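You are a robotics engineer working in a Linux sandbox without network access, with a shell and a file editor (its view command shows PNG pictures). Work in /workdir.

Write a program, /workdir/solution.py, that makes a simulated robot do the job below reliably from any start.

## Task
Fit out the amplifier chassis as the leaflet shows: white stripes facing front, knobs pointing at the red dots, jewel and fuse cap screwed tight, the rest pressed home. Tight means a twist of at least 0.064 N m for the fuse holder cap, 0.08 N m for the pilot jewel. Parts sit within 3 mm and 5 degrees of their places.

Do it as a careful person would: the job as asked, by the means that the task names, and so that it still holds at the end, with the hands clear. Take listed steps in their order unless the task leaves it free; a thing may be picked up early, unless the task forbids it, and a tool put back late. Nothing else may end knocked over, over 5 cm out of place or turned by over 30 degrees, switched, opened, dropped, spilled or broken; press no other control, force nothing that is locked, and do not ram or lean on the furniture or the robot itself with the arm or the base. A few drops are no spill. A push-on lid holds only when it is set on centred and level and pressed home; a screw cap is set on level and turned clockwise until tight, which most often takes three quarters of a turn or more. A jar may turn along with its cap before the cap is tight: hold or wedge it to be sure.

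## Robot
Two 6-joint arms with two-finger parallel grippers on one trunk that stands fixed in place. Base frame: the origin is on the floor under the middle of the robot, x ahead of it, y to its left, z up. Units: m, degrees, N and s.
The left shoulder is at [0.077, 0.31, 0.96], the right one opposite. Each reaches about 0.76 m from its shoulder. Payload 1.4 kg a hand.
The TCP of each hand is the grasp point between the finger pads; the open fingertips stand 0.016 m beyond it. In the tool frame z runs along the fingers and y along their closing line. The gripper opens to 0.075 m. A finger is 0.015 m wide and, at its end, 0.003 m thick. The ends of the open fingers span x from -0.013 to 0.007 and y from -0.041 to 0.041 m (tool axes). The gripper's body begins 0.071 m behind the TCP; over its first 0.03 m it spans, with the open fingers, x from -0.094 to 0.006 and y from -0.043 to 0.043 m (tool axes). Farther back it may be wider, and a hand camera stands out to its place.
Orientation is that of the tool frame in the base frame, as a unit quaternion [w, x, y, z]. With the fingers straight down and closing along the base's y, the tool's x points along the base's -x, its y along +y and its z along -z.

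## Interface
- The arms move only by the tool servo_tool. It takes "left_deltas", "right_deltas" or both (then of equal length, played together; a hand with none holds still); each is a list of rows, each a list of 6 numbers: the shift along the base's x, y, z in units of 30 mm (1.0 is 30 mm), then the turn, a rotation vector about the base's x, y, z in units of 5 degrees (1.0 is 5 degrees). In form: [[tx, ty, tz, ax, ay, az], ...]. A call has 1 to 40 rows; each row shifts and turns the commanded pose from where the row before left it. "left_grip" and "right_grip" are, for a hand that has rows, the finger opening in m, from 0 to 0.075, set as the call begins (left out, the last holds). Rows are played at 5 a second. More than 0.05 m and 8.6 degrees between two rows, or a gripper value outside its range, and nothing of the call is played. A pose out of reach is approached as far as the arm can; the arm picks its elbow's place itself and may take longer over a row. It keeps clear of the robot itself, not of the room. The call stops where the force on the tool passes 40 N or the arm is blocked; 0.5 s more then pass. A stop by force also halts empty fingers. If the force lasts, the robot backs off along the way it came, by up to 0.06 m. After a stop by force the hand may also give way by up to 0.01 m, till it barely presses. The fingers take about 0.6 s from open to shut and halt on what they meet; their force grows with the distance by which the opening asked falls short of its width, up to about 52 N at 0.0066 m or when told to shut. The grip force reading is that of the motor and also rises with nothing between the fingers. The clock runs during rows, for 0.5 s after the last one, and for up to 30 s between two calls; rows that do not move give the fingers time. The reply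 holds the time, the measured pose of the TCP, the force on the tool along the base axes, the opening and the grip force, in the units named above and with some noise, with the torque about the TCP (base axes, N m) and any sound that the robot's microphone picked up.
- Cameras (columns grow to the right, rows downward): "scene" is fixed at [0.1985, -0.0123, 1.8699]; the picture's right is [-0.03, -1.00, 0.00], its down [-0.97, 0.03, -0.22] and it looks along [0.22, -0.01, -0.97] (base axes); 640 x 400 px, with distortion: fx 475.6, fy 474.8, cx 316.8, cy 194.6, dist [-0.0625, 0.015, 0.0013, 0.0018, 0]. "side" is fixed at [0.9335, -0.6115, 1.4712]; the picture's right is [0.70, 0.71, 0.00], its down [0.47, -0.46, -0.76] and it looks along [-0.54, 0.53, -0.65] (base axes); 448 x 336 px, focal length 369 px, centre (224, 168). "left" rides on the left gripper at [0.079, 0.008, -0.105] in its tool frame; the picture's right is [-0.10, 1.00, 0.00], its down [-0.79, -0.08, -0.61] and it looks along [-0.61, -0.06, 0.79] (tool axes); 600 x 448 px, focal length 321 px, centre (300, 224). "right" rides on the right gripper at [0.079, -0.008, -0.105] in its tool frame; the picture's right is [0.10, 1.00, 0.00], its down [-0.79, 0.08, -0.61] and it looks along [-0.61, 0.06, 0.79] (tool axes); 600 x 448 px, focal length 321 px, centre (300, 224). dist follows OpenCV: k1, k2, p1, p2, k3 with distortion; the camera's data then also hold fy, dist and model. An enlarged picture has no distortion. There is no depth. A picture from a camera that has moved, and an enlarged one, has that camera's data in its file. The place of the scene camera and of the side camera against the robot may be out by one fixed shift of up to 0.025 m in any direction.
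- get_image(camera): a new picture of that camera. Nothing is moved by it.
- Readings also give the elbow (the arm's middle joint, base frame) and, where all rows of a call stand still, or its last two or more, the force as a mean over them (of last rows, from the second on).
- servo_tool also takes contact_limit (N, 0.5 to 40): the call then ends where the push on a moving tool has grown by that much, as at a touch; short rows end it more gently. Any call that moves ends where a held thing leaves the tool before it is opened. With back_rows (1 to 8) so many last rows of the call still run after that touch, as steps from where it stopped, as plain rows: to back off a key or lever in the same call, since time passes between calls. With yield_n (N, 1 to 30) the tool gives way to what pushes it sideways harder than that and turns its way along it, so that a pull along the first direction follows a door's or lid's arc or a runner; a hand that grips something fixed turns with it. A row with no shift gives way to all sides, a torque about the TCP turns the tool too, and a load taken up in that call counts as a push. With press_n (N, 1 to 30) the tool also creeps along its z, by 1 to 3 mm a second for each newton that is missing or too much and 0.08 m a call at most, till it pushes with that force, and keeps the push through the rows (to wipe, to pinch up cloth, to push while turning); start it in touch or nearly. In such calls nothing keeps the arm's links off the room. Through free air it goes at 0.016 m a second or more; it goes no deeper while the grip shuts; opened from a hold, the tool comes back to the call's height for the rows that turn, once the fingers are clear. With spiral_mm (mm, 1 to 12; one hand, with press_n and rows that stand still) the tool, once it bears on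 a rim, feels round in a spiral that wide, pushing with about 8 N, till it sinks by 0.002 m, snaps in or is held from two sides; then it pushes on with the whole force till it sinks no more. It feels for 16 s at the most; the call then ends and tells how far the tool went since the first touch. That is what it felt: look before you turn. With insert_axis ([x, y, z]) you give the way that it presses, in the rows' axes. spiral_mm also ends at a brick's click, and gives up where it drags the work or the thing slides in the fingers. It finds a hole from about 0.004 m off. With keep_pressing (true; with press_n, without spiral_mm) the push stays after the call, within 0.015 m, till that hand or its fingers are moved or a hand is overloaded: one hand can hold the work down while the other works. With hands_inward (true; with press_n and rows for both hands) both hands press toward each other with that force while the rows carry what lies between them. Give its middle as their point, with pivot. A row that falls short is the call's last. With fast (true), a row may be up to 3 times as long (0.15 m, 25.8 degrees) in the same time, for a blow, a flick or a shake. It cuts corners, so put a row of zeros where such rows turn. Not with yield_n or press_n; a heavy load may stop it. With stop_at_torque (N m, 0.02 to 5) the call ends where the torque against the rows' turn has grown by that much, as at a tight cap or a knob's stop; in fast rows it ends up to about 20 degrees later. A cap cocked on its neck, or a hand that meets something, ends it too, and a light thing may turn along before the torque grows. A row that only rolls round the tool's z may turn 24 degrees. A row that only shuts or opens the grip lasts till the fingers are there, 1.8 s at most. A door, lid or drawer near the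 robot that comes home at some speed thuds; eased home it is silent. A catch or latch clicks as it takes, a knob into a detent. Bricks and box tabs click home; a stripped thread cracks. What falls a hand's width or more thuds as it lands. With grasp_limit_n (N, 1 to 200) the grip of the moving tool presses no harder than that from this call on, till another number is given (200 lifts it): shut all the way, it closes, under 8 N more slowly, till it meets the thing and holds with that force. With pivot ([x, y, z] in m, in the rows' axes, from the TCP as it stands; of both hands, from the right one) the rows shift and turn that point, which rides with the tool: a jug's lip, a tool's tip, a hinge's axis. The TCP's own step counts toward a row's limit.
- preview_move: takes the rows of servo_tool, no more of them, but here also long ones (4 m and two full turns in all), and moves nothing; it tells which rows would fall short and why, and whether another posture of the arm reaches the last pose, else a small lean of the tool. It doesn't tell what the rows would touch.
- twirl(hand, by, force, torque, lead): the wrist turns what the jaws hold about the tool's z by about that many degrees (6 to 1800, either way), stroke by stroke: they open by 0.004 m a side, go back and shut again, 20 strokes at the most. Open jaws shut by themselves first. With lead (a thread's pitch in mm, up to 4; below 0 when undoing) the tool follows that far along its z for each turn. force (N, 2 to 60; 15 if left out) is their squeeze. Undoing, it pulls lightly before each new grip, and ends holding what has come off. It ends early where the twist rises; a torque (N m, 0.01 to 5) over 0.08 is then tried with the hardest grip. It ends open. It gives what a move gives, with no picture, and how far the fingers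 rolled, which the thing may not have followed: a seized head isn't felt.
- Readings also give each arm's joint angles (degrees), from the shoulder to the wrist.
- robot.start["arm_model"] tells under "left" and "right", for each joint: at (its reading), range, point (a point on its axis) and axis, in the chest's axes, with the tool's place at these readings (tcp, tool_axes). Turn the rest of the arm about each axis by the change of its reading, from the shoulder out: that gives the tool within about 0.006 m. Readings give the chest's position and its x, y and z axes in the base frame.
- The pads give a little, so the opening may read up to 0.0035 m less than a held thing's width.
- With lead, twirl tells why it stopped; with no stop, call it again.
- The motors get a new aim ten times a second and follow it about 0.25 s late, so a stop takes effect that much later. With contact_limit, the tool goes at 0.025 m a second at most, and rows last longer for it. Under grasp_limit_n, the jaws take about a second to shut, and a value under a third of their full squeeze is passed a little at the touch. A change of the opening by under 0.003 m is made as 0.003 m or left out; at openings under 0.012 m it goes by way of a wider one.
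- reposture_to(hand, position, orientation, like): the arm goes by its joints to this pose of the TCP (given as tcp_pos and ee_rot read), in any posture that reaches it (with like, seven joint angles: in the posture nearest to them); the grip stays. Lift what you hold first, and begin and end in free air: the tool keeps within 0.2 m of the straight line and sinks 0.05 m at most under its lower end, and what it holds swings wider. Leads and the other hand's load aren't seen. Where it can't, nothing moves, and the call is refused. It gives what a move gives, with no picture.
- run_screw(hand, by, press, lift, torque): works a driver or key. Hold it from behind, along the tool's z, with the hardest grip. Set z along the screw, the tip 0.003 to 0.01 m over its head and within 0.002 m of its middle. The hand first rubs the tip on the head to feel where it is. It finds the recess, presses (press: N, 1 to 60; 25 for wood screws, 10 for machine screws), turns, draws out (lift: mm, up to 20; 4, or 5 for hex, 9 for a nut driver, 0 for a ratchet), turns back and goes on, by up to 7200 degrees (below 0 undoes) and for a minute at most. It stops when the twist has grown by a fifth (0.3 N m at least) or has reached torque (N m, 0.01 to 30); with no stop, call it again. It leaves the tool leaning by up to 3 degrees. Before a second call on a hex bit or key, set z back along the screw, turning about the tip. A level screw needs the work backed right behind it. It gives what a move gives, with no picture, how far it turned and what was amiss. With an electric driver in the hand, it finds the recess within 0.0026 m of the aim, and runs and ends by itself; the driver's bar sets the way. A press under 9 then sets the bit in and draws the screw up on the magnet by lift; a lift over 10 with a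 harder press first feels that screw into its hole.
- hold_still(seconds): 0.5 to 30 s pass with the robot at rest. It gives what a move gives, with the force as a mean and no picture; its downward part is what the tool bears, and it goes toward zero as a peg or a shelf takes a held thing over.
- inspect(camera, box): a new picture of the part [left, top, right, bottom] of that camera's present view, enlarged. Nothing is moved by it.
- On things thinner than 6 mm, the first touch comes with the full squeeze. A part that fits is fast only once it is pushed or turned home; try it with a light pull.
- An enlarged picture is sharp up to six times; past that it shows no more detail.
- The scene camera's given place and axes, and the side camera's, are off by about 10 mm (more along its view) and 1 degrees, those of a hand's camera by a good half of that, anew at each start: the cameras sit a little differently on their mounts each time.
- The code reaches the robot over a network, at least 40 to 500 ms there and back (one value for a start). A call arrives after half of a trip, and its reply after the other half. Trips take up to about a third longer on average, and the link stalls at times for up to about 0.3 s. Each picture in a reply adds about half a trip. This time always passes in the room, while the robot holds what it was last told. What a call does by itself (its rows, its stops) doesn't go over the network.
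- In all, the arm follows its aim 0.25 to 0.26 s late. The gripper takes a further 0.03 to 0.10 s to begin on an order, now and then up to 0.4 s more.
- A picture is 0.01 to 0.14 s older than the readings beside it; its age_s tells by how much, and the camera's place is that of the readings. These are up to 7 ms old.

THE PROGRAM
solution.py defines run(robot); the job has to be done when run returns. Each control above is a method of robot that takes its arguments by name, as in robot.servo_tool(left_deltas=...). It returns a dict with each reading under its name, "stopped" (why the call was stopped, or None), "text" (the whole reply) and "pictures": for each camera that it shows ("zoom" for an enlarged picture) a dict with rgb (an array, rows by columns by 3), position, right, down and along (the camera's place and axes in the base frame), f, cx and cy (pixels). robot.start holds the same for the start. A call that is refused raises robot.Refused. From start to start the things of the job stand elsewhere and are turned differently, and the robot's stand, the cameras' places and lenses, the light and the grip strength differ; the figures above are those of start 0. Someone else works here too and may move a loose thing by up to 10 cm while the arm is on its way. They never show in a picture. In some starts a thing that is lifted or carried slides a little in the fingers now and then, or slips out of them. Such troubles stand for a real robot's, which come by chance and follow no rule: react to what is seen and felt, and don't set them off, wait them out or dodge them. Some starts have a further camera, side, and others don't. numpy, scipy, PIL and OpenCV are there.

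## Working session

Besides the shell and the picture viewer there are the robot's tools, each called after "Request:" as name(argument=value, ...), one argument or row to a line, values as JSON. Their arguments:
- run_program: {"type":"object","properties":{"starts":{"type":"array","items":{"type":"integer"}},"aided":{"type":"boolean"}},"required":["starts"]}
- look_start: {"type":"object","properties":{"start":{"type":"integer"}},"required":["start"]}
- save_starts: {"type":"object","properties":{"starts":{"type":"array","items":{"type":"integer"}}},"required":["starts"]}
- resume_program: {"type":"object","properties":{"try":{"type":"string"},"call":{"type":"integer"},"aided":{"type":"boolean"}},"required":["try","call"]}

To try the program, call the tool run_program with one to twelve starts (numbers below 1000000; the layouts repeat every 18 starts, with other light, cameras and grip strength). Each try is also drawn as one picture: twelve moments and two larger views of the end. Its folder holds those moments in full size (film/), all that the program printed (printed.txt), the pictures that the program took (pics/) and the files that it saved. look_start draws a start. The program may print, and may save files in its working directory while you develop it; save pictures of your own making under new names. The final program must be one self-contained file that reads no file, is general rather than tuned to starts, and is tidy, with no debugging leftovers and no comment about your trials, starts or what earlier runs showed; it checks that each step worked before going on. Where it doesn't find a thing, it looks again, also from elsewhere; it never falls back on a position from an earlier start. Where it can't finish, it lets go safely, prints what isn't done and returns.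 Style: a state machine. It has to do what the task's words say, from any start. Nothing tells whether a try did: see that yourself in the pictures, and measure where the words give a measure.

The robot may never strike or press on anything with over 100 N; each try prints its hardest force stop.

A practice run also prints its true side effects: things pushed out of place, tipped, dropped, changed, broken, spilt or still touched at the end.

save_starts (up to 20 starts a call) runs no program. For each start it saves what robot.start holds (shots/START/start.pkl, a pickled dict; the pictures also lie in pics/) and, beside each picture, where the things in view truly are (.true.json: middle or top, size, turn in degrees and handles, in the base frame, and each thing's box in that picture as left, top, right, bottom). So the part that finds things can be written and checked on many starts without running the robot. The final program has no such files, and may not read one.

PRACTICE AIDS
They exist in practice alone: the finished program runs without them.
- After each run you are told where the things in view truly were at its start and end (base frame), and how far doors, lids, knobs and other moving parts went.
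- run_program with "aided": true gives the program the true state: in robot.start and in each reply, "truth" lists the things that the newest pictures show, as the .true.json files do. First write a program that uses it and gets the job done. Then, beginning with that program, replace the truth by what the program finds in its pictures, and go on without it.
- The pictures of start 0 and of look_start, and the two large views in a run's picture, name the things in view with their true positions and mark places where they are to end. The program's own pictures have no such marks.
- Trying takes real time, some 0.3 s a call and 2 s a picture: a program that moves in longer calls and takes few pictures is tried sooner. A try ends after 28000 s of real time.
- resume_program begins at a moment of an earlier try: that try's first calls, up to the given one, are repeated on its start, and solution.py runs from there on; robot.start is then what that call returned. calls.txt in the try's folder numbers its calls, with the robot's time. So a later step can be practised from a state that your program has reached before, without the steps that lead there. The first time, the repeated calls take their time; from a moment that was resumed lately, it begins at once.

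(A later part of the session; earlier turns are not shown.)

```bash
cd /workdir; cat src/70_job.py
```

```text
# ---------------------------------------------------------------------------------------------
# The job
# ---------------------------------------------------------------------------------------------

TOLERANCE = 2.8 * DEG
THREAD = 1120 * DEG  # a little more than it takes; the rest is lost as the part slips in the fingers
PATIENCE = 80


class Job:
    """The state machine: each state is a method that does one step, checks it and returns the next state."""

    def __init__(self, robot):
        self.robot, self.lettering, self.bench = robot, Lettering(), Bench()
        self.scene, self.arms = FixedCamera(robot, "scene"), [Arm(robot, side) for side in SIDES]
        self.grasps = {kind: Grasps.of(kind) for kind in COUNTS}
        self.calibrated = False
        self.plan = None  # how the next part is to be held, where it is to go, and whether that is its socket
        self.hold = None  # set while fingers are at a part
        self.taken_from = None
        self.unseen = None  # places that are yet to be searched for a lost part
        self.stripe_seen = False

    @property
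    def socket(self):
        """The socket that is next in the leaflet."""
        return next((socket for socket in self.bench.sockets if not socket.done), None)

    def run(self):
        state, socket, steps = self.calibrate, None, 0
        while self.socket and steps < PATIENCE:
            steps, socket = steps + 1 if self.socket is socket else 0, self.socket
            trace(f"== {state.__name__} {socket.kind.name} #{self.robot.n} t={self.robot.t:.0f}")  #DEV
            try:
                state = state()
            except (Trouble, self.robot.Refused) as trouble:  #DEV
                trace(f"!! {type(trouble).__name__} {trouble} #{self.robot.n}")  #DEV
                state, steps = self.recover, steps + 3  #DEV
            except (Trouble, self.robot.Refused):
                state, steps = self.recover, steps + 3
        self.finish()

    # Moving and looking

    def other(self, arm):
        return self.arms[1 - self.arms.index(arm)]

    def obstacles(self, arm):
        return self.bench.solids() + self.other(arm).solids()

    def park(self, arm):
        if not arm.parked:
            arm.move(arm.rest, self.obstacles(arm))
            arm.regain()

    def reach(self, arm, tool, opening):
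        """Brings the fingers to a little way before a pose."""
        self.park(self.other(arm))
        arm.move(arm.model.motor_angles(tool @ shift(z=-STANDOFF)), self.obstacles(arm), opening=opening)

    def vantage(self, arms, points, toward, distances=(.2, .36)):
        """Takes one of these arms to where its camera sees the points, if possible from the direction `toward`."""
        target, solids, options = points.mean(0), self.bench.solids(), []
        for arm in arms:
            q, eyes = arm.outlooks(target, distances, self.obstacles(arm), count=12000)
            costs = length(unit(eyes - target) - toward) ** 2 + .08 * np.abs(q - arm.q).max(1)
            balls = self.other(arm).balls(self.other(arm).q)
            for index in np.argsort(costs)[:60]:
                options.append((costs[index] + 1.5 * hidden(points, eyes[index], solids, balls).mean(), arm, q[index]))
        for _, arm, q in sorted(options, key=lambda option: option[0])[:20:4]:
            route = arm.route(q, self.obstacles(arm))
            if route:
                arm.follow(route)
                return arm
        raise Trouble("no place to look from")

    def take_bearings(self, arm):
        """Corrects an arm's model by the lettering, as far as its camera sees that."""
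        view = arm.camera.shoot(self.lettering.points)
        before = arm.tool  #DEV
        arm.sight(view, self.lettering.refine(view, (.005, .02), False))
        trace(f"  bearings {arm.side} {len(arm.model.sightings)}", (gap(before, arm.tool) / np.repeat([MM, DEG], 3)).round(1))  #DEV

    def picture(self, camera, view):
        balls = [carry_balls(arm.tool, finger_balls(arm.width)) if arm.camera is camera else arm.balls(arm.q) for arm in self.arms]
        return Picture(view, camera.white, np.vstack(balls))

    def close_up(self, camera, kind, pose):
        return self.picture(camera, camera.shoot(np.vstack([solid.corners(.012) for solid in kind.solids(pose)])))

    def study(self, part, camera):
        """Fits a loose part anew with one more close picture; tells where that one alone has it, if anywhere."""
        kind, picture = part.kind, self.close_up(camera, part.kind, part.pose)
        part.pictures = part.pictures[-1:] + [picture]
        match = self.bench.refit(part, part.pictures)
        record("refit", kind, part.pose, match, part.pictures)  #DEV
        seen = fit(kind, match.pose, np.diag([1.5 * MM] * 3 + [1.5 * DEG] * 3), [picture], self.bench.solids(part), rounds=3)
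        record("seen", kind, match.pose, seen, [picture])  #DEV
        if plausible(seen):
            part.pose = match.pose
            return seen.pose
        if seen.share > .4:
            self.bench.ghosts.append((kind, part.pose))
            part.moved(None)
        return part.pose

    def study_held(self, observer):
        """Corrects the hold by what the cameras of both hands show of the part."""
        hold, kind, solids = self.hold, self.hold.part.kind, self.bench.solids()
        pictures = [self.close_up(arm.camera, kind, hold.pose) for arm in (hold.arm, observer)]
        spread = np.diag([3 * MM, .6 * MM, 3 * MM, 1.5 * DEG, 5 * DEG, 1.5 * DEG]) @ np.kron(np.eye(2), hold.arm.tool[:3, :3].T)
        match = fit(kind, hold.pose, spread, pictures, solids, colour=30, rounds=5)
        record("held", kind, hold.pose, match, pictures, spread=spread, tool=hold.arm.tool, solids=solids)  #DEV
        if sharp(match):
            hold.tool = invert(match.pose) @ hold.arm.tool

    def release(self):
        self.hold.let_go(self.bench.solids(self.hold.part))
        self.hold = None

    def grip_in_socket(self, angle, force=200):
        """Takes hold of the part in the socket to turn it by an angle; tells how much of that one stroke does."""
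        part = self.socket.part
        hold, stroke = plan_stroke(self.arms, self.grasps[part.kind], part, angle, self.bench)
        trace(f"  stroke {stroke / DEG:.0f} of {angle / DEG:.0f} {hold.arm.side} slant {np.degrees(np.arccos(-hold.tool[2, 2])):.0f}", (hold.tool[:3, 3] / MM).round())  #DEV
        self.reach(hold.arm, part.pose @ hold.tool, hold.opening(part.pose, self.bench.solids(part)))
        self.hold = hold
        hold.close_in(part.pose, force)
        return stroke

    def calibrate_arm(self, arm):
        """Looks at the lettering from postures that differ as much as they can."""
        middle, visited = np.array([-.03, 0, 0]), []
        while len(arm.model.sightings) < 9:
            if len(visited) > 15:
                raise Trouble("a hand's camera does not find the chassis")
            count = len(arm.model.sightings)
            solids = [LEAFLET.moved(shift(x=-.02)), Solid.box((-300, -700, -58), (250, 700, 65 if count else 90))]
            q, eyes = arm.outlooks(middle, (.18, .36) if count else (.27, .36), solids, (12 * DEG, 24 * DEG) if count else (5 * DEG, 12 * DEG))
            steepness = unit(eyes - middle)[:, 2]
            apart = np.array([length((q - other) * (1, 1, 1, 1, 1, .6)) for other in visited or [arm.rest]])
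            if count:
                merits = np.minimum(apart.min(0), .05 + .3 * count) - .25 * apart[-1] - (steepness < .35)
            else:
                merits = np.minimum(apart.min(0), .4) + 2 * steepness - .2 * np.abs(q[:, 4:]).sum(1)
            visited.append(q[np.argmax(merits)])
            arm.move(visited[-1], solids)
            before = arm.tool  #DEV
            view = arm.camera.shoot(self.lettering.points) if count else arm.camera.take(arm.camera.whole.centre, 1.05)
            found = self.lettering.refine(view, (.015, .05)) if count else None
            arm.sight(view, found or self.lettering.locate(view, .3, np.arange(-8, 9, 4) * DEG, [.92, 1, 1.08], (.03, .1)))
            trace(f"  cal {arm.side} {len(arm.model.sightings)}", (visited[-1] / DEG).round(), (gap(before, arm.tool) / np.repeat([MM, DEG], 3)).round(1))  #DEV
        arm.move(arm.rest, solids)

    # The states

    def calibrate(self):
        """Ties the scene camera and both arms to the chassis."""
        for arm in self.arms:
            arm.follow([arm.rest])
        if not self.scene.register(self.lettering):
            raise Trouble("the scene camera does not find the chassis")
        base = self.scene.robot_base()
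        for arm in self.arms:
            arm.model = ArmModel(base @ arm.origin, arm.model.nominal_mount)
            self.calibrate_arm(arm)
            base[:3, 3] += (arm.model.base - arm.model.nominal_base)[:3, 3]
        self.calibrated = True
        return self.survey

    def survey(self):
        """Sees from above where the loose parts are now."""
        for arm in sorted(self.arms, key=lambda arm: not arm.route(arm.rest, self.obstacles(arm))):
            self.park(arm)
        view = self.scene.map(TRAY, (-.3, -.62), (.16, .62), 1000)
        drift = self.lettering.drift(view)
        if drift is not None:
            self.scene.pose, view = invert(drift) @ self.scene.pose, view.at(invert(drift) @ view.pose)
            for known in (self.bench, *(arm.model for arm in self.arms)):
                known.reframe(invert(drift))
        picture = self.picture(self.scene, view)
        self.bench.find_trays(picture)
        self.bench.update(picture)
        self.bench.find_clutter(picture)
        return self.inspect if self.socket.part else self.choose

    def choose(self):
        """Plans how to bring a part to the socket."""
        kind = self.socket.kind
        for part in self.bench.loose(kind):
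            if part.pose is not None and not part.pictures:
                self.study(part, self.scene)
        parts = [part for part in self.bench.loose(kind) if part.pose is not None]
        if not parts:
            return self.look_around
        self.unseen = None
        for part in parts:
            if self.socket.holds(part.pose):
                self.socket.take(part, part.pose)
                return self.inspect
        self.plan = plan_carry(self.arms, self.grasps[kind], parts, self.socket, self.bench)
        return self.pick if self.plan else self.drag

    def look_around(self):
        """Seeks a lost part with a hand's camera, first in the places that the scene camera does not see."""
        if self.unseen is None or not len(self.unseen):
            first, self.unseen, self.bench.ghosts = self.unseen is None, self.bench.places(), []
            view = self.scene.outline()
            blind = hidden(self.unseen, view.eye, self.bench.solids()) | ~view.shows(self.scene.raw_pixels(self.unseen), 8)
            self.unseen = self.unseen[blind] if first and blind.any() else self.unseen
        near = length(self.unseen[:, None] - self.unseen) < .09
        near = near[np.argmax(near.sum(1))]
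        points, self.unseen = self.unseen[near], self.unseen[~near]
        for arm in self.arms:
            self.park(arm)
        arm = self.vantage(self.arms, points, UP, (.25, .42))
        picture = self.picture(arm.camera, arm.camera.take(arm.camera.whole.centre, 1.05))
        view = picture.view
        self.unseen = self.unseen[~view.shows(view.project(self.unseen), 40) | (length(self.unseen - view.eye) > .45)
                                  | hidden(self.unseen, view.eye, self.bench.solids(), picture.balls)]
        for part in self.bench.loose(self.socket.kind):
            match = self.bench.search(part, picture)
            record("search", part.kind, None, match, [picture])  #DEV
            if match:
                part.moved(match.pose)
                self.study(part, arm.camera)
        return self.choose

    def drag(self):
        """Pulls a part that the fingers can't get round out into the open, if a closer look shows no other way."""
        kind = self.socket.kind
        part = next(part for part in self.bench.loose(kind) if part.pose is not None)
        if len(part.pictures) < 2:
            self.study(part, self.vantage(self.arms, kind.middle(part.pose)[None] + UP * 1.2 * kind.radius, UP).camera)
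            return self.choose
        plan = plan_drag(self.arms, self.grasps[kind], part, self.bench)
        part.moved(part.pose)
        if not plan:
            raise Trouble("no way to get at the part")
        arm, tool, pull = plan
        self.reach(arm, tool, 0)
        try:
            slack = arm.approach(tool, tool[:3, 2], (.036, .023, .011, 0))
            arm.settle(tool)
            arm.glide(shift(*pull) @ tool, .03, slack)
        finally:
            part.moved(None)
            arm.glide(arm.tool @ shift(z=-STANDOFF))
        return self.survey

    def pick(self):
        """Takes the part up, if a look from the hand shows it to be where the plan has it."""
        hold, _, direct = self.plan
        arm, part, planned = hold.arm, hold.part, hold.part.pose
        opening = hold.opening(planned, self.bench.solids(part))
        self.reach(arm, planned @ hold.tool, opening)
        pose = self.study(part, arm.camera)
        if pose is None:
            return self.survey
        change = gap(planned @ hold.tool, part.pose @ hold.tool)
        if length(change[:3]) > 5 * MM or length(change[3:]) > 7 * DEG:
            return self.choose
        self.hold, self.taken_from = hold, part.pose
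        part.moved(part.pose)
        hold.close_in(pose)
        part.moved(None)
        part.failures = []
        if not hold.lift(LIFT):
            part.moved(self.taken_from)
            raise Trouble("the part stayed behind")
        return self.seat if direct else self.put_down

    def put_down(self):
        """Sets the part down, to take it anew."""
        hold, target = self.hold, self.plan[1]
        hold.arm.move(hold.angles(shift(z=LIFT) @ target), self.obstacles(hold.arm), hold.load)
        hold.part.moved(target)
        hold.arm.approach(target @ hold.tool, -UP, (.02, .011, .004, 0, -.002))
        self.release()
        return self.survey

    def seat(self):
        """Puts the part into its socket, under the eye of the other hand."""
        hold, socket, seat = self.hold, self.socket, self.plan[1]
        arm, hover = hold.arm, shift(z=socket.rim - socket.free + HOVER)
        arm.move(hold.angles(hover @ seat), self.obstacles(arm), hold.load)
        side = unit(arm.tool[:3, 1] * (1, 1, 0))
        side *= np.sign(side @ (self.other(arm).model.base - seat)[:3, 3])
        points = carry(hold.pose, [(0, 0, z) for z in np.linspace(0, socket.kind.length, 6)])
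        observer = self.vantage([self.other(arm)], points, unit(side + .45 * UP), (.22, .42))
        self.take_bearings(observer)
        self.study_held(observer)
        for offset in MM * np.array([(0, 0), (0, 2), (0, -2), (3, 0), (-3, 0)]):
            seat = plan_release(hold, socket, self.bench.solids())
            if seat is None:
                raise Trouble("the part can't go in as it is held")
            arm.move(hold.angles(hover @ seat), self.obstacles(arm), hold.load)
            hold.feel(shift(z=socket.rim - socket.free) @ seat, offset)
            trace("  felt", (hold.pose[:3, 3] - seat[:3, 3] * (1, 1, 0)).round(4) / MM)  #DEV
            if hold.pose[2, 3] < socket.rim + MM and np.hypot(*(hold.pose - seat)[:2, 3]) < 3.5 * MM:
                hold.sink(seat)
            self.study_held(observer)
            if socket.holds(hold.pose) or not hold.lift(socket.rim + HOVER - hold.pose[2, 3]):
                break
        if not socket.holds(hold.pose):
            raise Trouble("the part does not go in")
        socket.take(hold.part, hold.pose)
        aligned = socket.kind is not KNOB or abs(heading(hold.pose)) < 8 * DEG
        if socket.kind in (*STRIPES, *THREADED, FUSE) or hold.slant > 60 * DEG or not aligned:
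            self.release()
        return self.inspect if socket.kind in STRIPES else self.screw if socket.kind in THREADED else self.fasten

    def inspect(self):
        """Looks from the front how the part sits in its socket."""
        socket, part, kind = self.socket, self.socket.part, self.socket.kind
        points = carry(socket.pose(socket.home), [(-kind.radius - MM, 0, z) for z in np.linspace(.012, min(kind.length, .035), 3)])
        arm = self.vantage(self.arms, points, unit(np.array([-1, 0, 2 if kind is KNOB else .7])))
        self.take_bearings(arm)
        picture, solids = self.close_up(arm.camera, kind, part.pose), self.bench.solids(part)
        spread = np.diag([.4 * MM, .4 * MM, 2 * MM, DEG, DEG, 8 * DEG if kind is KNOB else 0])
        match = fit(kind, part.pose, spread, [picture], solids)
        record("seated", kind, part.pose, match, [picture], solids=solids)  #DEV
        if len(part.failures) > (3 if sharp(match) else 0):
            socket.part, socket.fast, part.failures = None, False, []
            part.moved(None)
            return self.survey
        angle = heading(match.pose) if kind is KNOB else 0
        if kind in STRIPES:
            stripe = stripe_turn(kind, match.pose, picture, solids)
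            self.stripe_seen = stripe is not None
            angle = wrap(heading(match.pose) + stripe) if self.stripe_seen else 140 * DEG
        trace(f"  angle {angle / DEG:.1f}")  #DEV
        part.pose = socket.pose((match.pose[2, 3] + socket.home) / 2) @ turn(2, angle)
        socket.fast &= match.pose[2, 3] < socket.home + (1.5 if kind in THREADED else 2.2) * MM
        if socket.fast and abs(angle) < TOLERANCE:
            return self.tick_off
        return self.screw if kind in THREADED else self.fasten

    def fasten(self):
        """Turns the part to face the right way and, once it does, presses it home."""
        socket, part = self.socket, self.socket.part
        keyed = socket.kind in STRIPES or socket.kind is KNOB
        angle = -heading(part.pose) if keyed else 0
        socket.play = np.clip(socket.play + angle * np.sign(socket.turned), 0, 10 * DEG)
        stroke = angle if self.hold else self.grip_in_socket(angle + np.sign(angle) * socket.play)
        socket.turned = stroke * socket.fast
        if abs(stroke) > .5 * DEG:
            self.hold.twist(part.pose, stroke)
            part.pose = part.pose @ turn(2, stroke - np.sign(stroke) * socket.play)
        if socket.kind is FUSE:
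            self.hold.press([12])
            socket.fast = True
        elif not socket.fast and abs(angle - stroke) < 5 * DEG and (self.stripe_seen or socket.kind not in STRIPES):
            socket.fast = self.hold.press() or self.hold.stays_put()
            if not socket.fast:
                part.failures.append(self.hold.arm.tool)
        self.release()
        return self.tick_off if socket.fast and not keyed and socket.kind is not FUSE else self.inspect

    def screw(self):
        """Turns the part clockwise, stroke by stroke, down its whole thread and on till it stands the twist."""
        socket, pose = self.socket, self.socket.part.pose
        stroke = self.grip_in_socket(-THREAD, SCREW_GRIP)
        hold, at, tries = self.hold, 0, 0
        while not socket.fast and tries < 4:
            if at or socket.turned >= THREAD:
                hold.arm.grip(hold.opening(pose, self.bench.solids(hold.part)))
                hold.swing(pose, at, 0)
                hold.arm.grip(0, SCREW_GRIP)
            if not hold.gripping:
                raise Trouble("the fingers missed the part")
            if socket.turned < THREAD:
                at = max(stroke, socket.turned - THREAD - DEG)
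                hold.swing(pose, 0, at, 2)
                socket.turned -= at
            else:
                socket.fast, tries = hold.resists(pose, stroke), tries + 1
                at = stroke / 2 + wrap(heading(hold.pose) - heading(pose) - stroke / 2)
            trace(f"    screwed {socket.turned / DEG:.0f} M", hold.arm.reply[hold.arm.side + "_wrist_torque"], (hold.pose[:3, 3] - pose[:3, 3]).round(4) / MM)  #DEV
        self.release()
        return self.inspect

    def tick_off(self):
        self.socket.done, self.bench.ghosts = True, []
        return self.survey

    def recover(self):
        """Gets the hands clear after a step has gone wrong; a part that is still held is put down."""
        hold = self.hold
        if not self.calibrated:
            return self.calibrate
        if hold and hold.part.pose is None and hold.gripping:
            socket, foot = self.socket, hold.pose[:3, 3]
            over = np.hypot(*foot[:2] - (socket.x, socket.y)) < .02
            if hold.lift(max(.025, over * (socket.rim + HOVER - foot[2]))) or not over:
                self.park(self.other(hold.arm))
                target = plan_release(hold, None, self.bench.solids())
                self.plan = hold, self.taken_from if target is None else target, False
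                return self.put_down
        if hold:
            self.release()
        for arm in self.arms:
            if not arm.route(arm.rest, self.obstacles(arm)):
                arm.glide(shift(z=.03) @ arm.tool)
        return self.survey

    def finish(self):
        """Leaves the hands empty and clear, and tells what is not done."""
        state = self.recover
        for _ in range(6):
            try:
                state = state()
                if state not in (self.recover, self.put_down):
                    for arm in self.arms:
                        self.park(arm)
                    break
            except (Trouble, self.robot.Refused):
                state = self.recover
        if self.hold:
            with suppress(Trouble, self.robot.Refused):
                self.hold.arm.play([np.r_[-.01 * UP, 0, 0, 0]] * 40, contact_limit=8)
            with suppress(Trouble, self.robot.Refused):
                self.release()
        undone = [socket.kind.name for socket in self.bench.sockets if not socket.done]
        print("Not done: " + ", ".join(undone) if undone else "The chassis is fitted out.")


def run(robot):
    Job(robot).run()
```

```bash
cd /workdir; cat src/58_hold.py src/60_plan.py
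```

```text
# ---------------------------------------------------------------------------------------------
# Handling a part
# ---------------------------------------------------------------------------------------------

STANDOFF = .05
LIFT = .035
HOVER = .021
SCREW_GRIP, SCREW_TORQUE = 30, .11


@dataclass
class Hold:
    """An arm and the pose of its tool in the frame of a part, which is that wide between the fingers."""
    arm: Arm
    part: Part
    tool: np.ndarray
    width: float
    slack: np.ndarray = 0.0

    @property
    def pose(self):
        """Where the part is while the arm holds it so."""
        return self.arm.tool @ invert(self.tool)

    @property
    def load(self):
        return carry_balls(invert(self.tool), self.part.kind.balls)

    @property
    def slant(self):
        """The angle between the fingers and the part's axis."""
        return np.arccos(np.clip(-self.tool[2, 2], -1, 1))

    @property
    def gripping(self):
        return self.arm.opening == 0 and -4 * MM < self.arm.width - self.width < 3 * MM

    def angles(self, poses):
        """The motor angles that hold the part at these poses."""
        return self.arm.model.motor_angles(poses @ self.tool)

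    def opening(self, pose, solids):
        """The opening that leaves the fingers as much room from the part at a pose as from what is round it."""
        margins = np.array([12, 10, 8, 6, 4.5, 3]) * MM
        room = clearance(carry_balls(pose @ self.tool, finger_balls(self.width + margins)), solids)
        return min(self.width + margins[np.argmax(np.minimum(room, margins / 2))], .075)

    def close_in(self, pose, force=200):
        """Brings the open fingers round the part at a pose and shuts them."""
        tool = pose @ self.tool
        self.part.failures.append(tool)
        self.arm.approach(tool, tool[:3, 2], (.036, .023, .011, 0))
        if self.arm.settle(tool) < 4 * MM:
            self.arm.grip(0, force)
        trace(f"  grip {self.arm.width / MM:.1f} of {self.width / MM:.1f} off", (gap(tool, self.arm.tool) / np.repeat([MM, DEG], 3)).round(1))  #DEV
        if not self.gripping:
            raise Trouble("the fingers missed the part")
        self.part.failures.pop()

    def lift(self, height):
        """Raises the hand; tells whether the part came along."""
        start = self.arm.tool
        self.arm.glide(shift(z=height) @ start)
        return self.arm.tool[2, 3] > start[2, 3] + 8 * MM and self.gripping

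    def let_go(self, solids):
        if self.arm.opening == 0:
            self.width = max(self.width, self.arm.width + MM)
        self.arm.grip(max(self.opening(self.pose, solids), self.arm.opening))
        self.arm.glide(self.arm.tool @ shift(z=-STANDOFF), .09)

    def bear(self, poses, forces, **options):
        """Leads the part through poses while it bears with these forces on whatever it meets."""
        rows = zip(self.angles(poses), np.broadcast_to(forces, (len(poses), 3)), poses[:, :3, 3])
        aims = [q + self.slack + self.arm.give(q, force, point) for q, force, point in rows]
        self.arm.play(self.arm.steps_through(aims), **options)

    def axes(self, pose):
        """Level directions at a pose: away from the arm's base, and across that."""
        out = unit((pose - self.arm.model.base)[:3, 3] * (1, 1, 0))
        return out, np.cross(UP, out)

    def feel(self, rim, offset):
        """Rubs the part lightly to and fro on the rim of its socket, so that it drops in."""
        out, across = self.axes(rim)
        start = shift(*out * offset[0] + across * offset[1]) @ rim
        self.slack = self.arm.approach(start @ self.tool, -UP, (.013, .007, .0035))
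        a = np.arange(36) * np.pi / 3
        places = MM * (np.outer(np.r_[0, 0, np.linspace(2, 5.5, 36) * np.cos(a), 0, 0], out) + np.outer(np.r_[0, 0, np.linspace(1, 4.5, 36) * np.sin(a), 0, 0], across))
        self.bear(shift(*places.T) @ start, np.outer(np.r_[0, .5, np.ones(38)], -1.5 * UP))

    def sink(self, seat):
        """Wriggles the part down toward its seat, bearing harder where it sticks."""
        across = self.axes(seat)[1]
        for force in (1.5, 4, 8):
            last = np.inf
            while MM < (height := self.pose[2, 3] - seat[2, 3]) < last - .5 * MM:
                last, step = height, np.clip(height / 6, MM, 3 * MM)
                places = (self.pose[:3, 3] + seat[:3, 3] + UP * height) / 2 - np.outer([1, 2, 3], UP * step)
                self.bear(frame(seat[:3, :3], places), np.outer([.4, -.4, 0], across) - UP * force)
                trace(f"    sink {force} N", (self.pose[:3, 3] - seat[:3, 3] * (1, 1, 0)).round(4) / MM)  #DEV

    def swing(self, pose, start, end, force=0.0, **options):
        """Turns the hand about the axis of the part at a pose, from one angle to another, bearing down on it."""
        turns = np.linspace(start, end, int(abs(end - start) / (8 * DEG)) + 2)[1:]
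        self.bear(pose @ turn(2, turns), -UP * force, **options)

    def twist(self, pose, angle):
        """Turns the part from its pose by just that angle."""
        start, end = 0, angle
        for _ in range(3):
            self.swing(pose, start, end, 1)
            start, end = end, end + wrap(heading(pose) + angle - heading(self.pose))
            trace(f"    twist left {(end - start) / DEG:.1f}")  #DEV
            if abs(end - start) < .8 * DEG:
                return

    def resists(self, pose, stroke):
        """Turns the part on till its twist rises; tells whether it did so at once."""
        try:
            self.swing(pose, 0, stroke, 2, stop_at_torque=SCREW_TORQUE)
        except Stopped as stop:
            trace(f"    stopped at {wrap(heading(self.pose) - heading(pose)) / DEG:.0f}", stop)  #DEV
            return "torque" in str(stop) and abs(wrap(heading(self.pose) - heading(pose))) < 25 * DEG
        return False

    def press(self, forces=(16, 21, 26, 31, 36, 41)):
        """Pushes the part down, harder each time; tells whether it snapped in."""
        q, foot, snaps = self.arm.q, self.pose[:3, 3], self.arm.snaps
        for force in forces:
            try:
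                self.arm.shove(q, force, foot)
            except Stopped as stop:  #DEV
                trace("    stopped", stop)  #DEV
                break  #DEV
            except Stopped:
                break
            trace(f"    pressed z {self.pose[2, 3] / MM:.1f}")  #DEV
            if self.arm.snaps > snaps:
                break
        return self.arm.snaps > snaps

    def stays_put(self):
        """Whether the part stands a light pull; it is set back down in any case."""
        pose, self.slack = self.pose, 0.0
        self.bear(np.array([pose] * 3), UP * 4)
        rise = self.pose[2, 3] - pose[2, 3]
        self.bear(np.array([pose] * 3), -UP * 2)
        trace(f"    pull rise {rise / MM:.1f}")  #DEV
        return rise < 3 * MM and self.gripping


# ---------------------------------------------------------------------------------------------
# Choosing how to take a part. Costs are rough risks: about 1 for a tight spot, 2 for a put-down.
# ---------------------------------------------------------------------------------------------

PUT_DOWN = 2.0


def spun(pose, step):
    """The pose, turned about its own z in steps all the way round."""
    return pose[..., None, :, :] @ turn(2, np.arange(0, 360, step) * DEG)


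def rate(arm, tools, widths, solids, rise=0.0):
    """The cost of bringing the tool to each pose, with its fingers round these widths, and of then raising it."""
    shape, widths = tools.shape[:-2], np.broadcast_to(widths, tools.shape[:-2]).ravel()
    tools = tools.reshape(-1, 4, 4)
    able, room = np.flatnonzero(tools[:, 2, 2] < -.15), np.full(len(tools), np.pi)
    for before, after in [(shift(z=rise), np.eye(4)), (np.eye(4), shift(z=-STANDOFF)), (np.eye(4), np.eye(4))]:
        q = arm.model.motor_angles(before @ tools[able] @ after, exact=False)
        room[able] = np.minimum(room[able], joint_room(q))
        able, q = able[room[able] > 3 * DEG], q[room[able] > 3 * DEG]
    body = clearance(np.concatenate([carry_balls(tools[able], BODY), arm_balls(arm.model.base, q)[:, -2:]], 1), solids)
    able, body = able[body > 3 * MM], body[body > 3 * MM]
    narrow, wide = (clearance(carry_balls(tools[able], finger_balls(widths[able] + margin)), solids, 6 * MM)
                    for margin in (3 * MM, 10 * MM))
    costs = np.full(len(tools), np.inf)
    costs[able] = np.where(narrow > -.5 * MM, (4 * DEG / room[able]) ** 2 + np.exp(1 - body / (4 * MM))
                           + 1.2 * np.exp(-np.abs(narrow) / (1.5 * MM)) + np.clip(.2 - wide / (6 * MM), 0, .8), np.inf)
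    return costs.reshape(shape)


@dataclass
class Grasps:
    """Ways to hold a part: poses of the tool in the part's frame, the widths between the fingers and their costs."""
    tools: np.ndarray
    widths: np.ndarray
    costs: np.ndarray

    @classmethod
    def of(cls, kind):
        rows = []
        for depth, cost in [(15 * MM, 0), (10 * MM, .1), (6 * MM, .4), (3 * MM, 1.2)]:
            for roll in turn(2, [0, np.pi]):
                reach = roll @ shift(z=depth - FINGERTIP)
                for slant in np.r_[0:70:7, 70:131:10] * DEG:
                    for height, width in kind.holds:
                        tool = shift(z=height) @ turn(1, np.pi - slant) @ reach
                        rows += [(spin @ tool, width, cost) for spin in spun(np.eye(4), 180 if kind is KNOB else 360)]
                if kind in (PREAMP, SHIELD):
                    by_its_ends = frame([[0, 0, 1], [1, 0, 0], [0, 1, 0]], (0, 0, kind.length / 2))
                    rows.append((by_its_ends @ reach, kind.length, cost + .4))
        tools, widths, costs = map(np.array, zip(*rows))
        fits = clearance(carry_balls(tools, finger_balls(widths + MM)), kind.bulk) > -.2 * MM
        fits &= clearance(carry_balls(tools, BODY), kind.bulk) > 4 * MM
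        return cls(tools[fits], widths[fits], costs[fits])

    def rate(self, arm, poses, solids, rise=0.0):
        """The cost of each grasp (columns) on a part at each pose (rows)."""
        tools = poses[:, None] @ self.tools
        return rate(arm, tools, self.widths, solids, rise) + self.costs + 4 * tools[..., 2, 1] ** 2

    def failure_costs(self, poses, failures):
        """What it costs that a grasp is much like the tool poses that have failed."""
        offs = [invert(failed) @ poses[:, None] @ self.tools for failed in failures]
        return sum(2 * np.exp(-(length(off[..., :3, 3]) / .015) ** 2 - 10 * (2 - np.abs(off[..., 1, 1]) - off[..., 2, 2]))
                   for off in offs)

    def slant_costs(self, scale):
        """What it costs that the fingers don't point along the part, as they should to push it."""
        slants = np.arccos(np.clip(-self.tools[:, 2, 2], -1, 1))
        return np.where(slants < 83 * DEG, (slants / scale) ** 2, np.inf)


def put_downs(kind, solids):
    """Poses in front of the chassis in which a part can be put down, and which of them are alike."""
    spots = shift(*np.array([(x, y, TABLE) for x in (-.21, -.175) for y in np.arange(-.15, .16, .05)]).T)
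    poses, groups = np.zeros((0, 4, 4)), np.zeros(0, int)
    if kind is not KNOB:
        poses = (spun(spots, 30) @ turn(1, 90 * DEG) @ shift(z=-kind.length / 2)).reshape(-1, 4, 4)
        poses, groups = lowered(kind, poses, []), np.arange(len(poses))
    if kind in (KNOB, CAP, JEWEL, SHIELD):
        standing = spun(spots, 20).reshape(-1, 4, 4)
        alike = np.arange(len(standing)) // (1 if kind is KNOB else 18)
        poses, groups = np.concatenate([poses, standing]), np.r_[groups, len(groups) + alike]
    free = clearance(carry_balls(poses, kind.balls), [solid for solid in solids if solid is not TABLE_TOP]) > .015
    return poses[free], groups[free]


def rate_seats(arm, grasps, socket, solids):
    """The poses in which a part can go into the socket, and their cost with each grasp."""
    seats = spun(socket.pose(socket.free), 10)
    costs = grasps.rate(arm, seats, solids, socket.rim - socket.free + .02) + grasps.slant_costs(75 * DEG)
    return seats, costs + np.abs(heading(seats))[:, None] * (1.5 if socket.kind is KNOB else 0)


def rate_picks(arm, grasps, part, bench):
    """The turns of a resting part about its axis that make no difference, and the cost of each grasp at them."""
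    spins = np.eye(4)[None]
    if part.kind is not KNOB:
        spins = spun(turn(2, np.arctan2(-part.pose[2, 1], -part.pose[2, 0])), 10)
    poses = part.pose @ spins
    return spins, grasps.rate(arm, poses, bench.solids(part), LIFT) + grasps.failure_costs(poses, part.failures)


def plan_carry(arms, grasps, parts, socket, bench):
    """How to take one of the parts, the pose to carry it to, and whether that is in the socket.

    Where no one grasp is good at both ends, the pose is a put-down from which the rest is easier.
    """
    solids = bench.solids()
    picks = [[rate_picks(arm, grasps, part, bench) for arm in arms] for part in parts]
    starts = np.array([[costs for _, costs in row] for row in picks])
    seats = [rate_seats(arm, grasps, socket, solids) for arm in arms]
    targets, table = seats[0][0], np.array([costs for _, costs in seats])
    goals = len(targets)
    if (starts.min(2) + table.min(1)).min() > PUT_DOWN + 1:
        stations, groups = put_downs(socket.kind, solids)
        costs = np.array([grasps.rate(arm, stations, solids, LIFT) for arm in arms])
        targets, direct = np.concatenate([targets, stations]), table
        for _ in range(2):
            onward = np.full(groups.max(initial=0) + 1, np.inf)
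            np.minimum.at(onward, groups, (costs + table.min(1)[:, None]).min((0, 2)))
            table = np.concatenate([direct, costs + onward[groups, None] + PUT_DOWN], 1)
    totals = starts + table.min(1)[:, None]
    if not np.isfinite(totals.min()):
        return None
    which, side, spin, grasp = np.unravel_index(np.argmin(totals), totals.shape)
    target, spin = np.argmin(table[side, :, grasp]), picks[which][side][0][spin]
    trace("plan", socket.kind.name, (socket.kind.middle(parts[which].pose) / MM).round(), arms[side].side, "slant", round(np.degrees(np.arccos(-grasps.tools[grasp, 2, 2]))), "tool", (grasps.tools[grasp, :3, 3] / MM).round(), f"roll {(parts[which].pose @ spin @ grasps.tools[grasp])[2, 1]:.2f} start {starts[which, side, :, grasp].min():.2f} total {totals.min():.2f}", "direct" if target < goals else f"via {(socket.kind.middle(targets[target]) / MM).round()} {targets[target, :3, 2].round(1)}")  #DEV
    hold = Hold(arms[side], parts[which], spin @ grasps.tools[grasp], grasps.widths[grasp])
    return hold, targets[target] @ invert(spin), target < goals


def plan_release(hold, socket, solids):
    """The best pose in the socket for a part as it is held, if any; without a socket, the best put-down."""
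    spin = np.eye(4) if hold.part.kind is KNOB else turn(2, np.arctan2(hold.tool[1, 2], hold.tool[0, 2]))
    grasp = Grasps((invert(spin) @ hold.tool)[None], np.array([hold.width]), np.zeros(1))
    if socket:
        poses, costs = rate_seats(hold.arm, grasp, socket, solids)
        costs += 3 * np.abs(heading(poses @ invert(hold.pose @ spin)))[:, None]
    else:
        poses = put_downs(hold.part.kind, solids)[0]
        costs = grasp.rate(hold.arm, poses, solids, LIFT)
    return poses[np.argmin(costs)] @ invert(spin) if np.isfinite(costs).any() else None


def plan_stroke(arms, grasps, part, angle, bench):
    """How to hold a part in its socket to press it and turn it by an angle, and how much of that one stroke does."""
    step, options = 5, []
    poses, solids = spun(part.pose, step), bench.solids(part)
    for arm in arms:
        costs = grasps.rate(arm, poses, solids) + grasps.slant_costs(50 * DEG)
        worst = costs + grasps.failure_costs(poses, part.failures)
        if part.kind is KNOB:
            worst[1:] = np.inf
        for count in range(1 + min(int(np.ceil(abs(angle) / DEG / step)), 36)):
            worst = np.maximum(worst, np.roll(costs, -int(np.sign(angle)) * count, 0))
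            spin, grasp = np.unravel_index(np.argmin(worst), worst.shape)
            done = min(count * step * DEG, abs(angle))
            if np.isfinite(worst.min()) and (done or not angle):
                hold = Hold(arm, part, turn(2, spin * step * DEG) @ grasps.tools[grasp], grasps.widths[grasp])
                strokes = min(abs(angle), 2 * np.pi) / done if done else 0
                options.append((worst.min() + 1.2 * strokes, hold, np.sign(angle) * done))
    if not options:
        raise Trouble("no way to take hold of it in its socket")
    return min(options, key=lambda option: option[0])[1:]


def plan_drag(arms, grasps, part, bench):
    """An arm, the pose of its shut fingers behind a lying part, and the shift that takes that to a better place."""
    kind, solids, options = part.kind, bench.solids(part), []
    leans = (spun(np.eye(4), 15)[:, None] @ turn(1, np.pi - np.arange(0, 50, 8) * DEG)).reshape(-1, 4, 4)
    for axis in unit(part.pose[:3, 2] * (1, 1, 0)) * np.array([[1], [-1]]):
        tips = np.array([kind.middle(part.pose) - axis * (kind.length / 2 + behind) + np.cross(UP, axis) * aside + UP * above
                         for behind in np.arange(8, 27, 6) * MM for aside in np.array([-.6, -.3, 0, .3, .6]) * kind.radius
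                         for above in np.array([-.2, .25]) * kind.radius])
        tools = (shift(*tips.T)[:, None] @ leans @ shift(z=-FINGERTIP)).reshape(-1, 4, 4)
        starts = np.array([rate(arm, tools, 0, bench.solids()) for arm in arms])
        tools, starts = tools[np.isfinite(starts).any(0)], starts[:, np.isfinite(starts).any(0)]
        for way in carry(turn(2, np.array([0, -6, 6]) * DEG), axis) if len(tools) else ():
            costs = starts + 3 * length(way - axis)
            for distance in np.arange(.025, .13, .025):
                pose, pull = shift(*way * distance) @ part.pose, way * (distance + .008)
                if clearance(carry_balls(pose, kind.balls * (1, 1, 1, .6)), solids) < 0 or kind.middle(pose)[0] < -.22:
                    break
                costs = np.maximum(costs, [rate(arm, shift(*pull) @ tools, 0, solids) for arm in arms])
                side, best = np.unravel_index(np.argmin(costs), costs.shape)
                if np.isfinite(costs.min()):
                    afterwards = min(grasps.rate(arm, spun(pose, 10), solids, LIFT).min() for arm in arms)
                    afterwards = min(afterwards, 10 + 30 * kind.middle(pose)[0])
                    options.append((costs.min() + afterwards + 3 * distance, arms[side], tools[best], pull))
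    trace("drag", *[f"{option[0]:.1f}@{(option[3] / MM).round()}" for option in options])  #DEV
    return min(options, key=lambda option: option[0])[1:] if options else None
```

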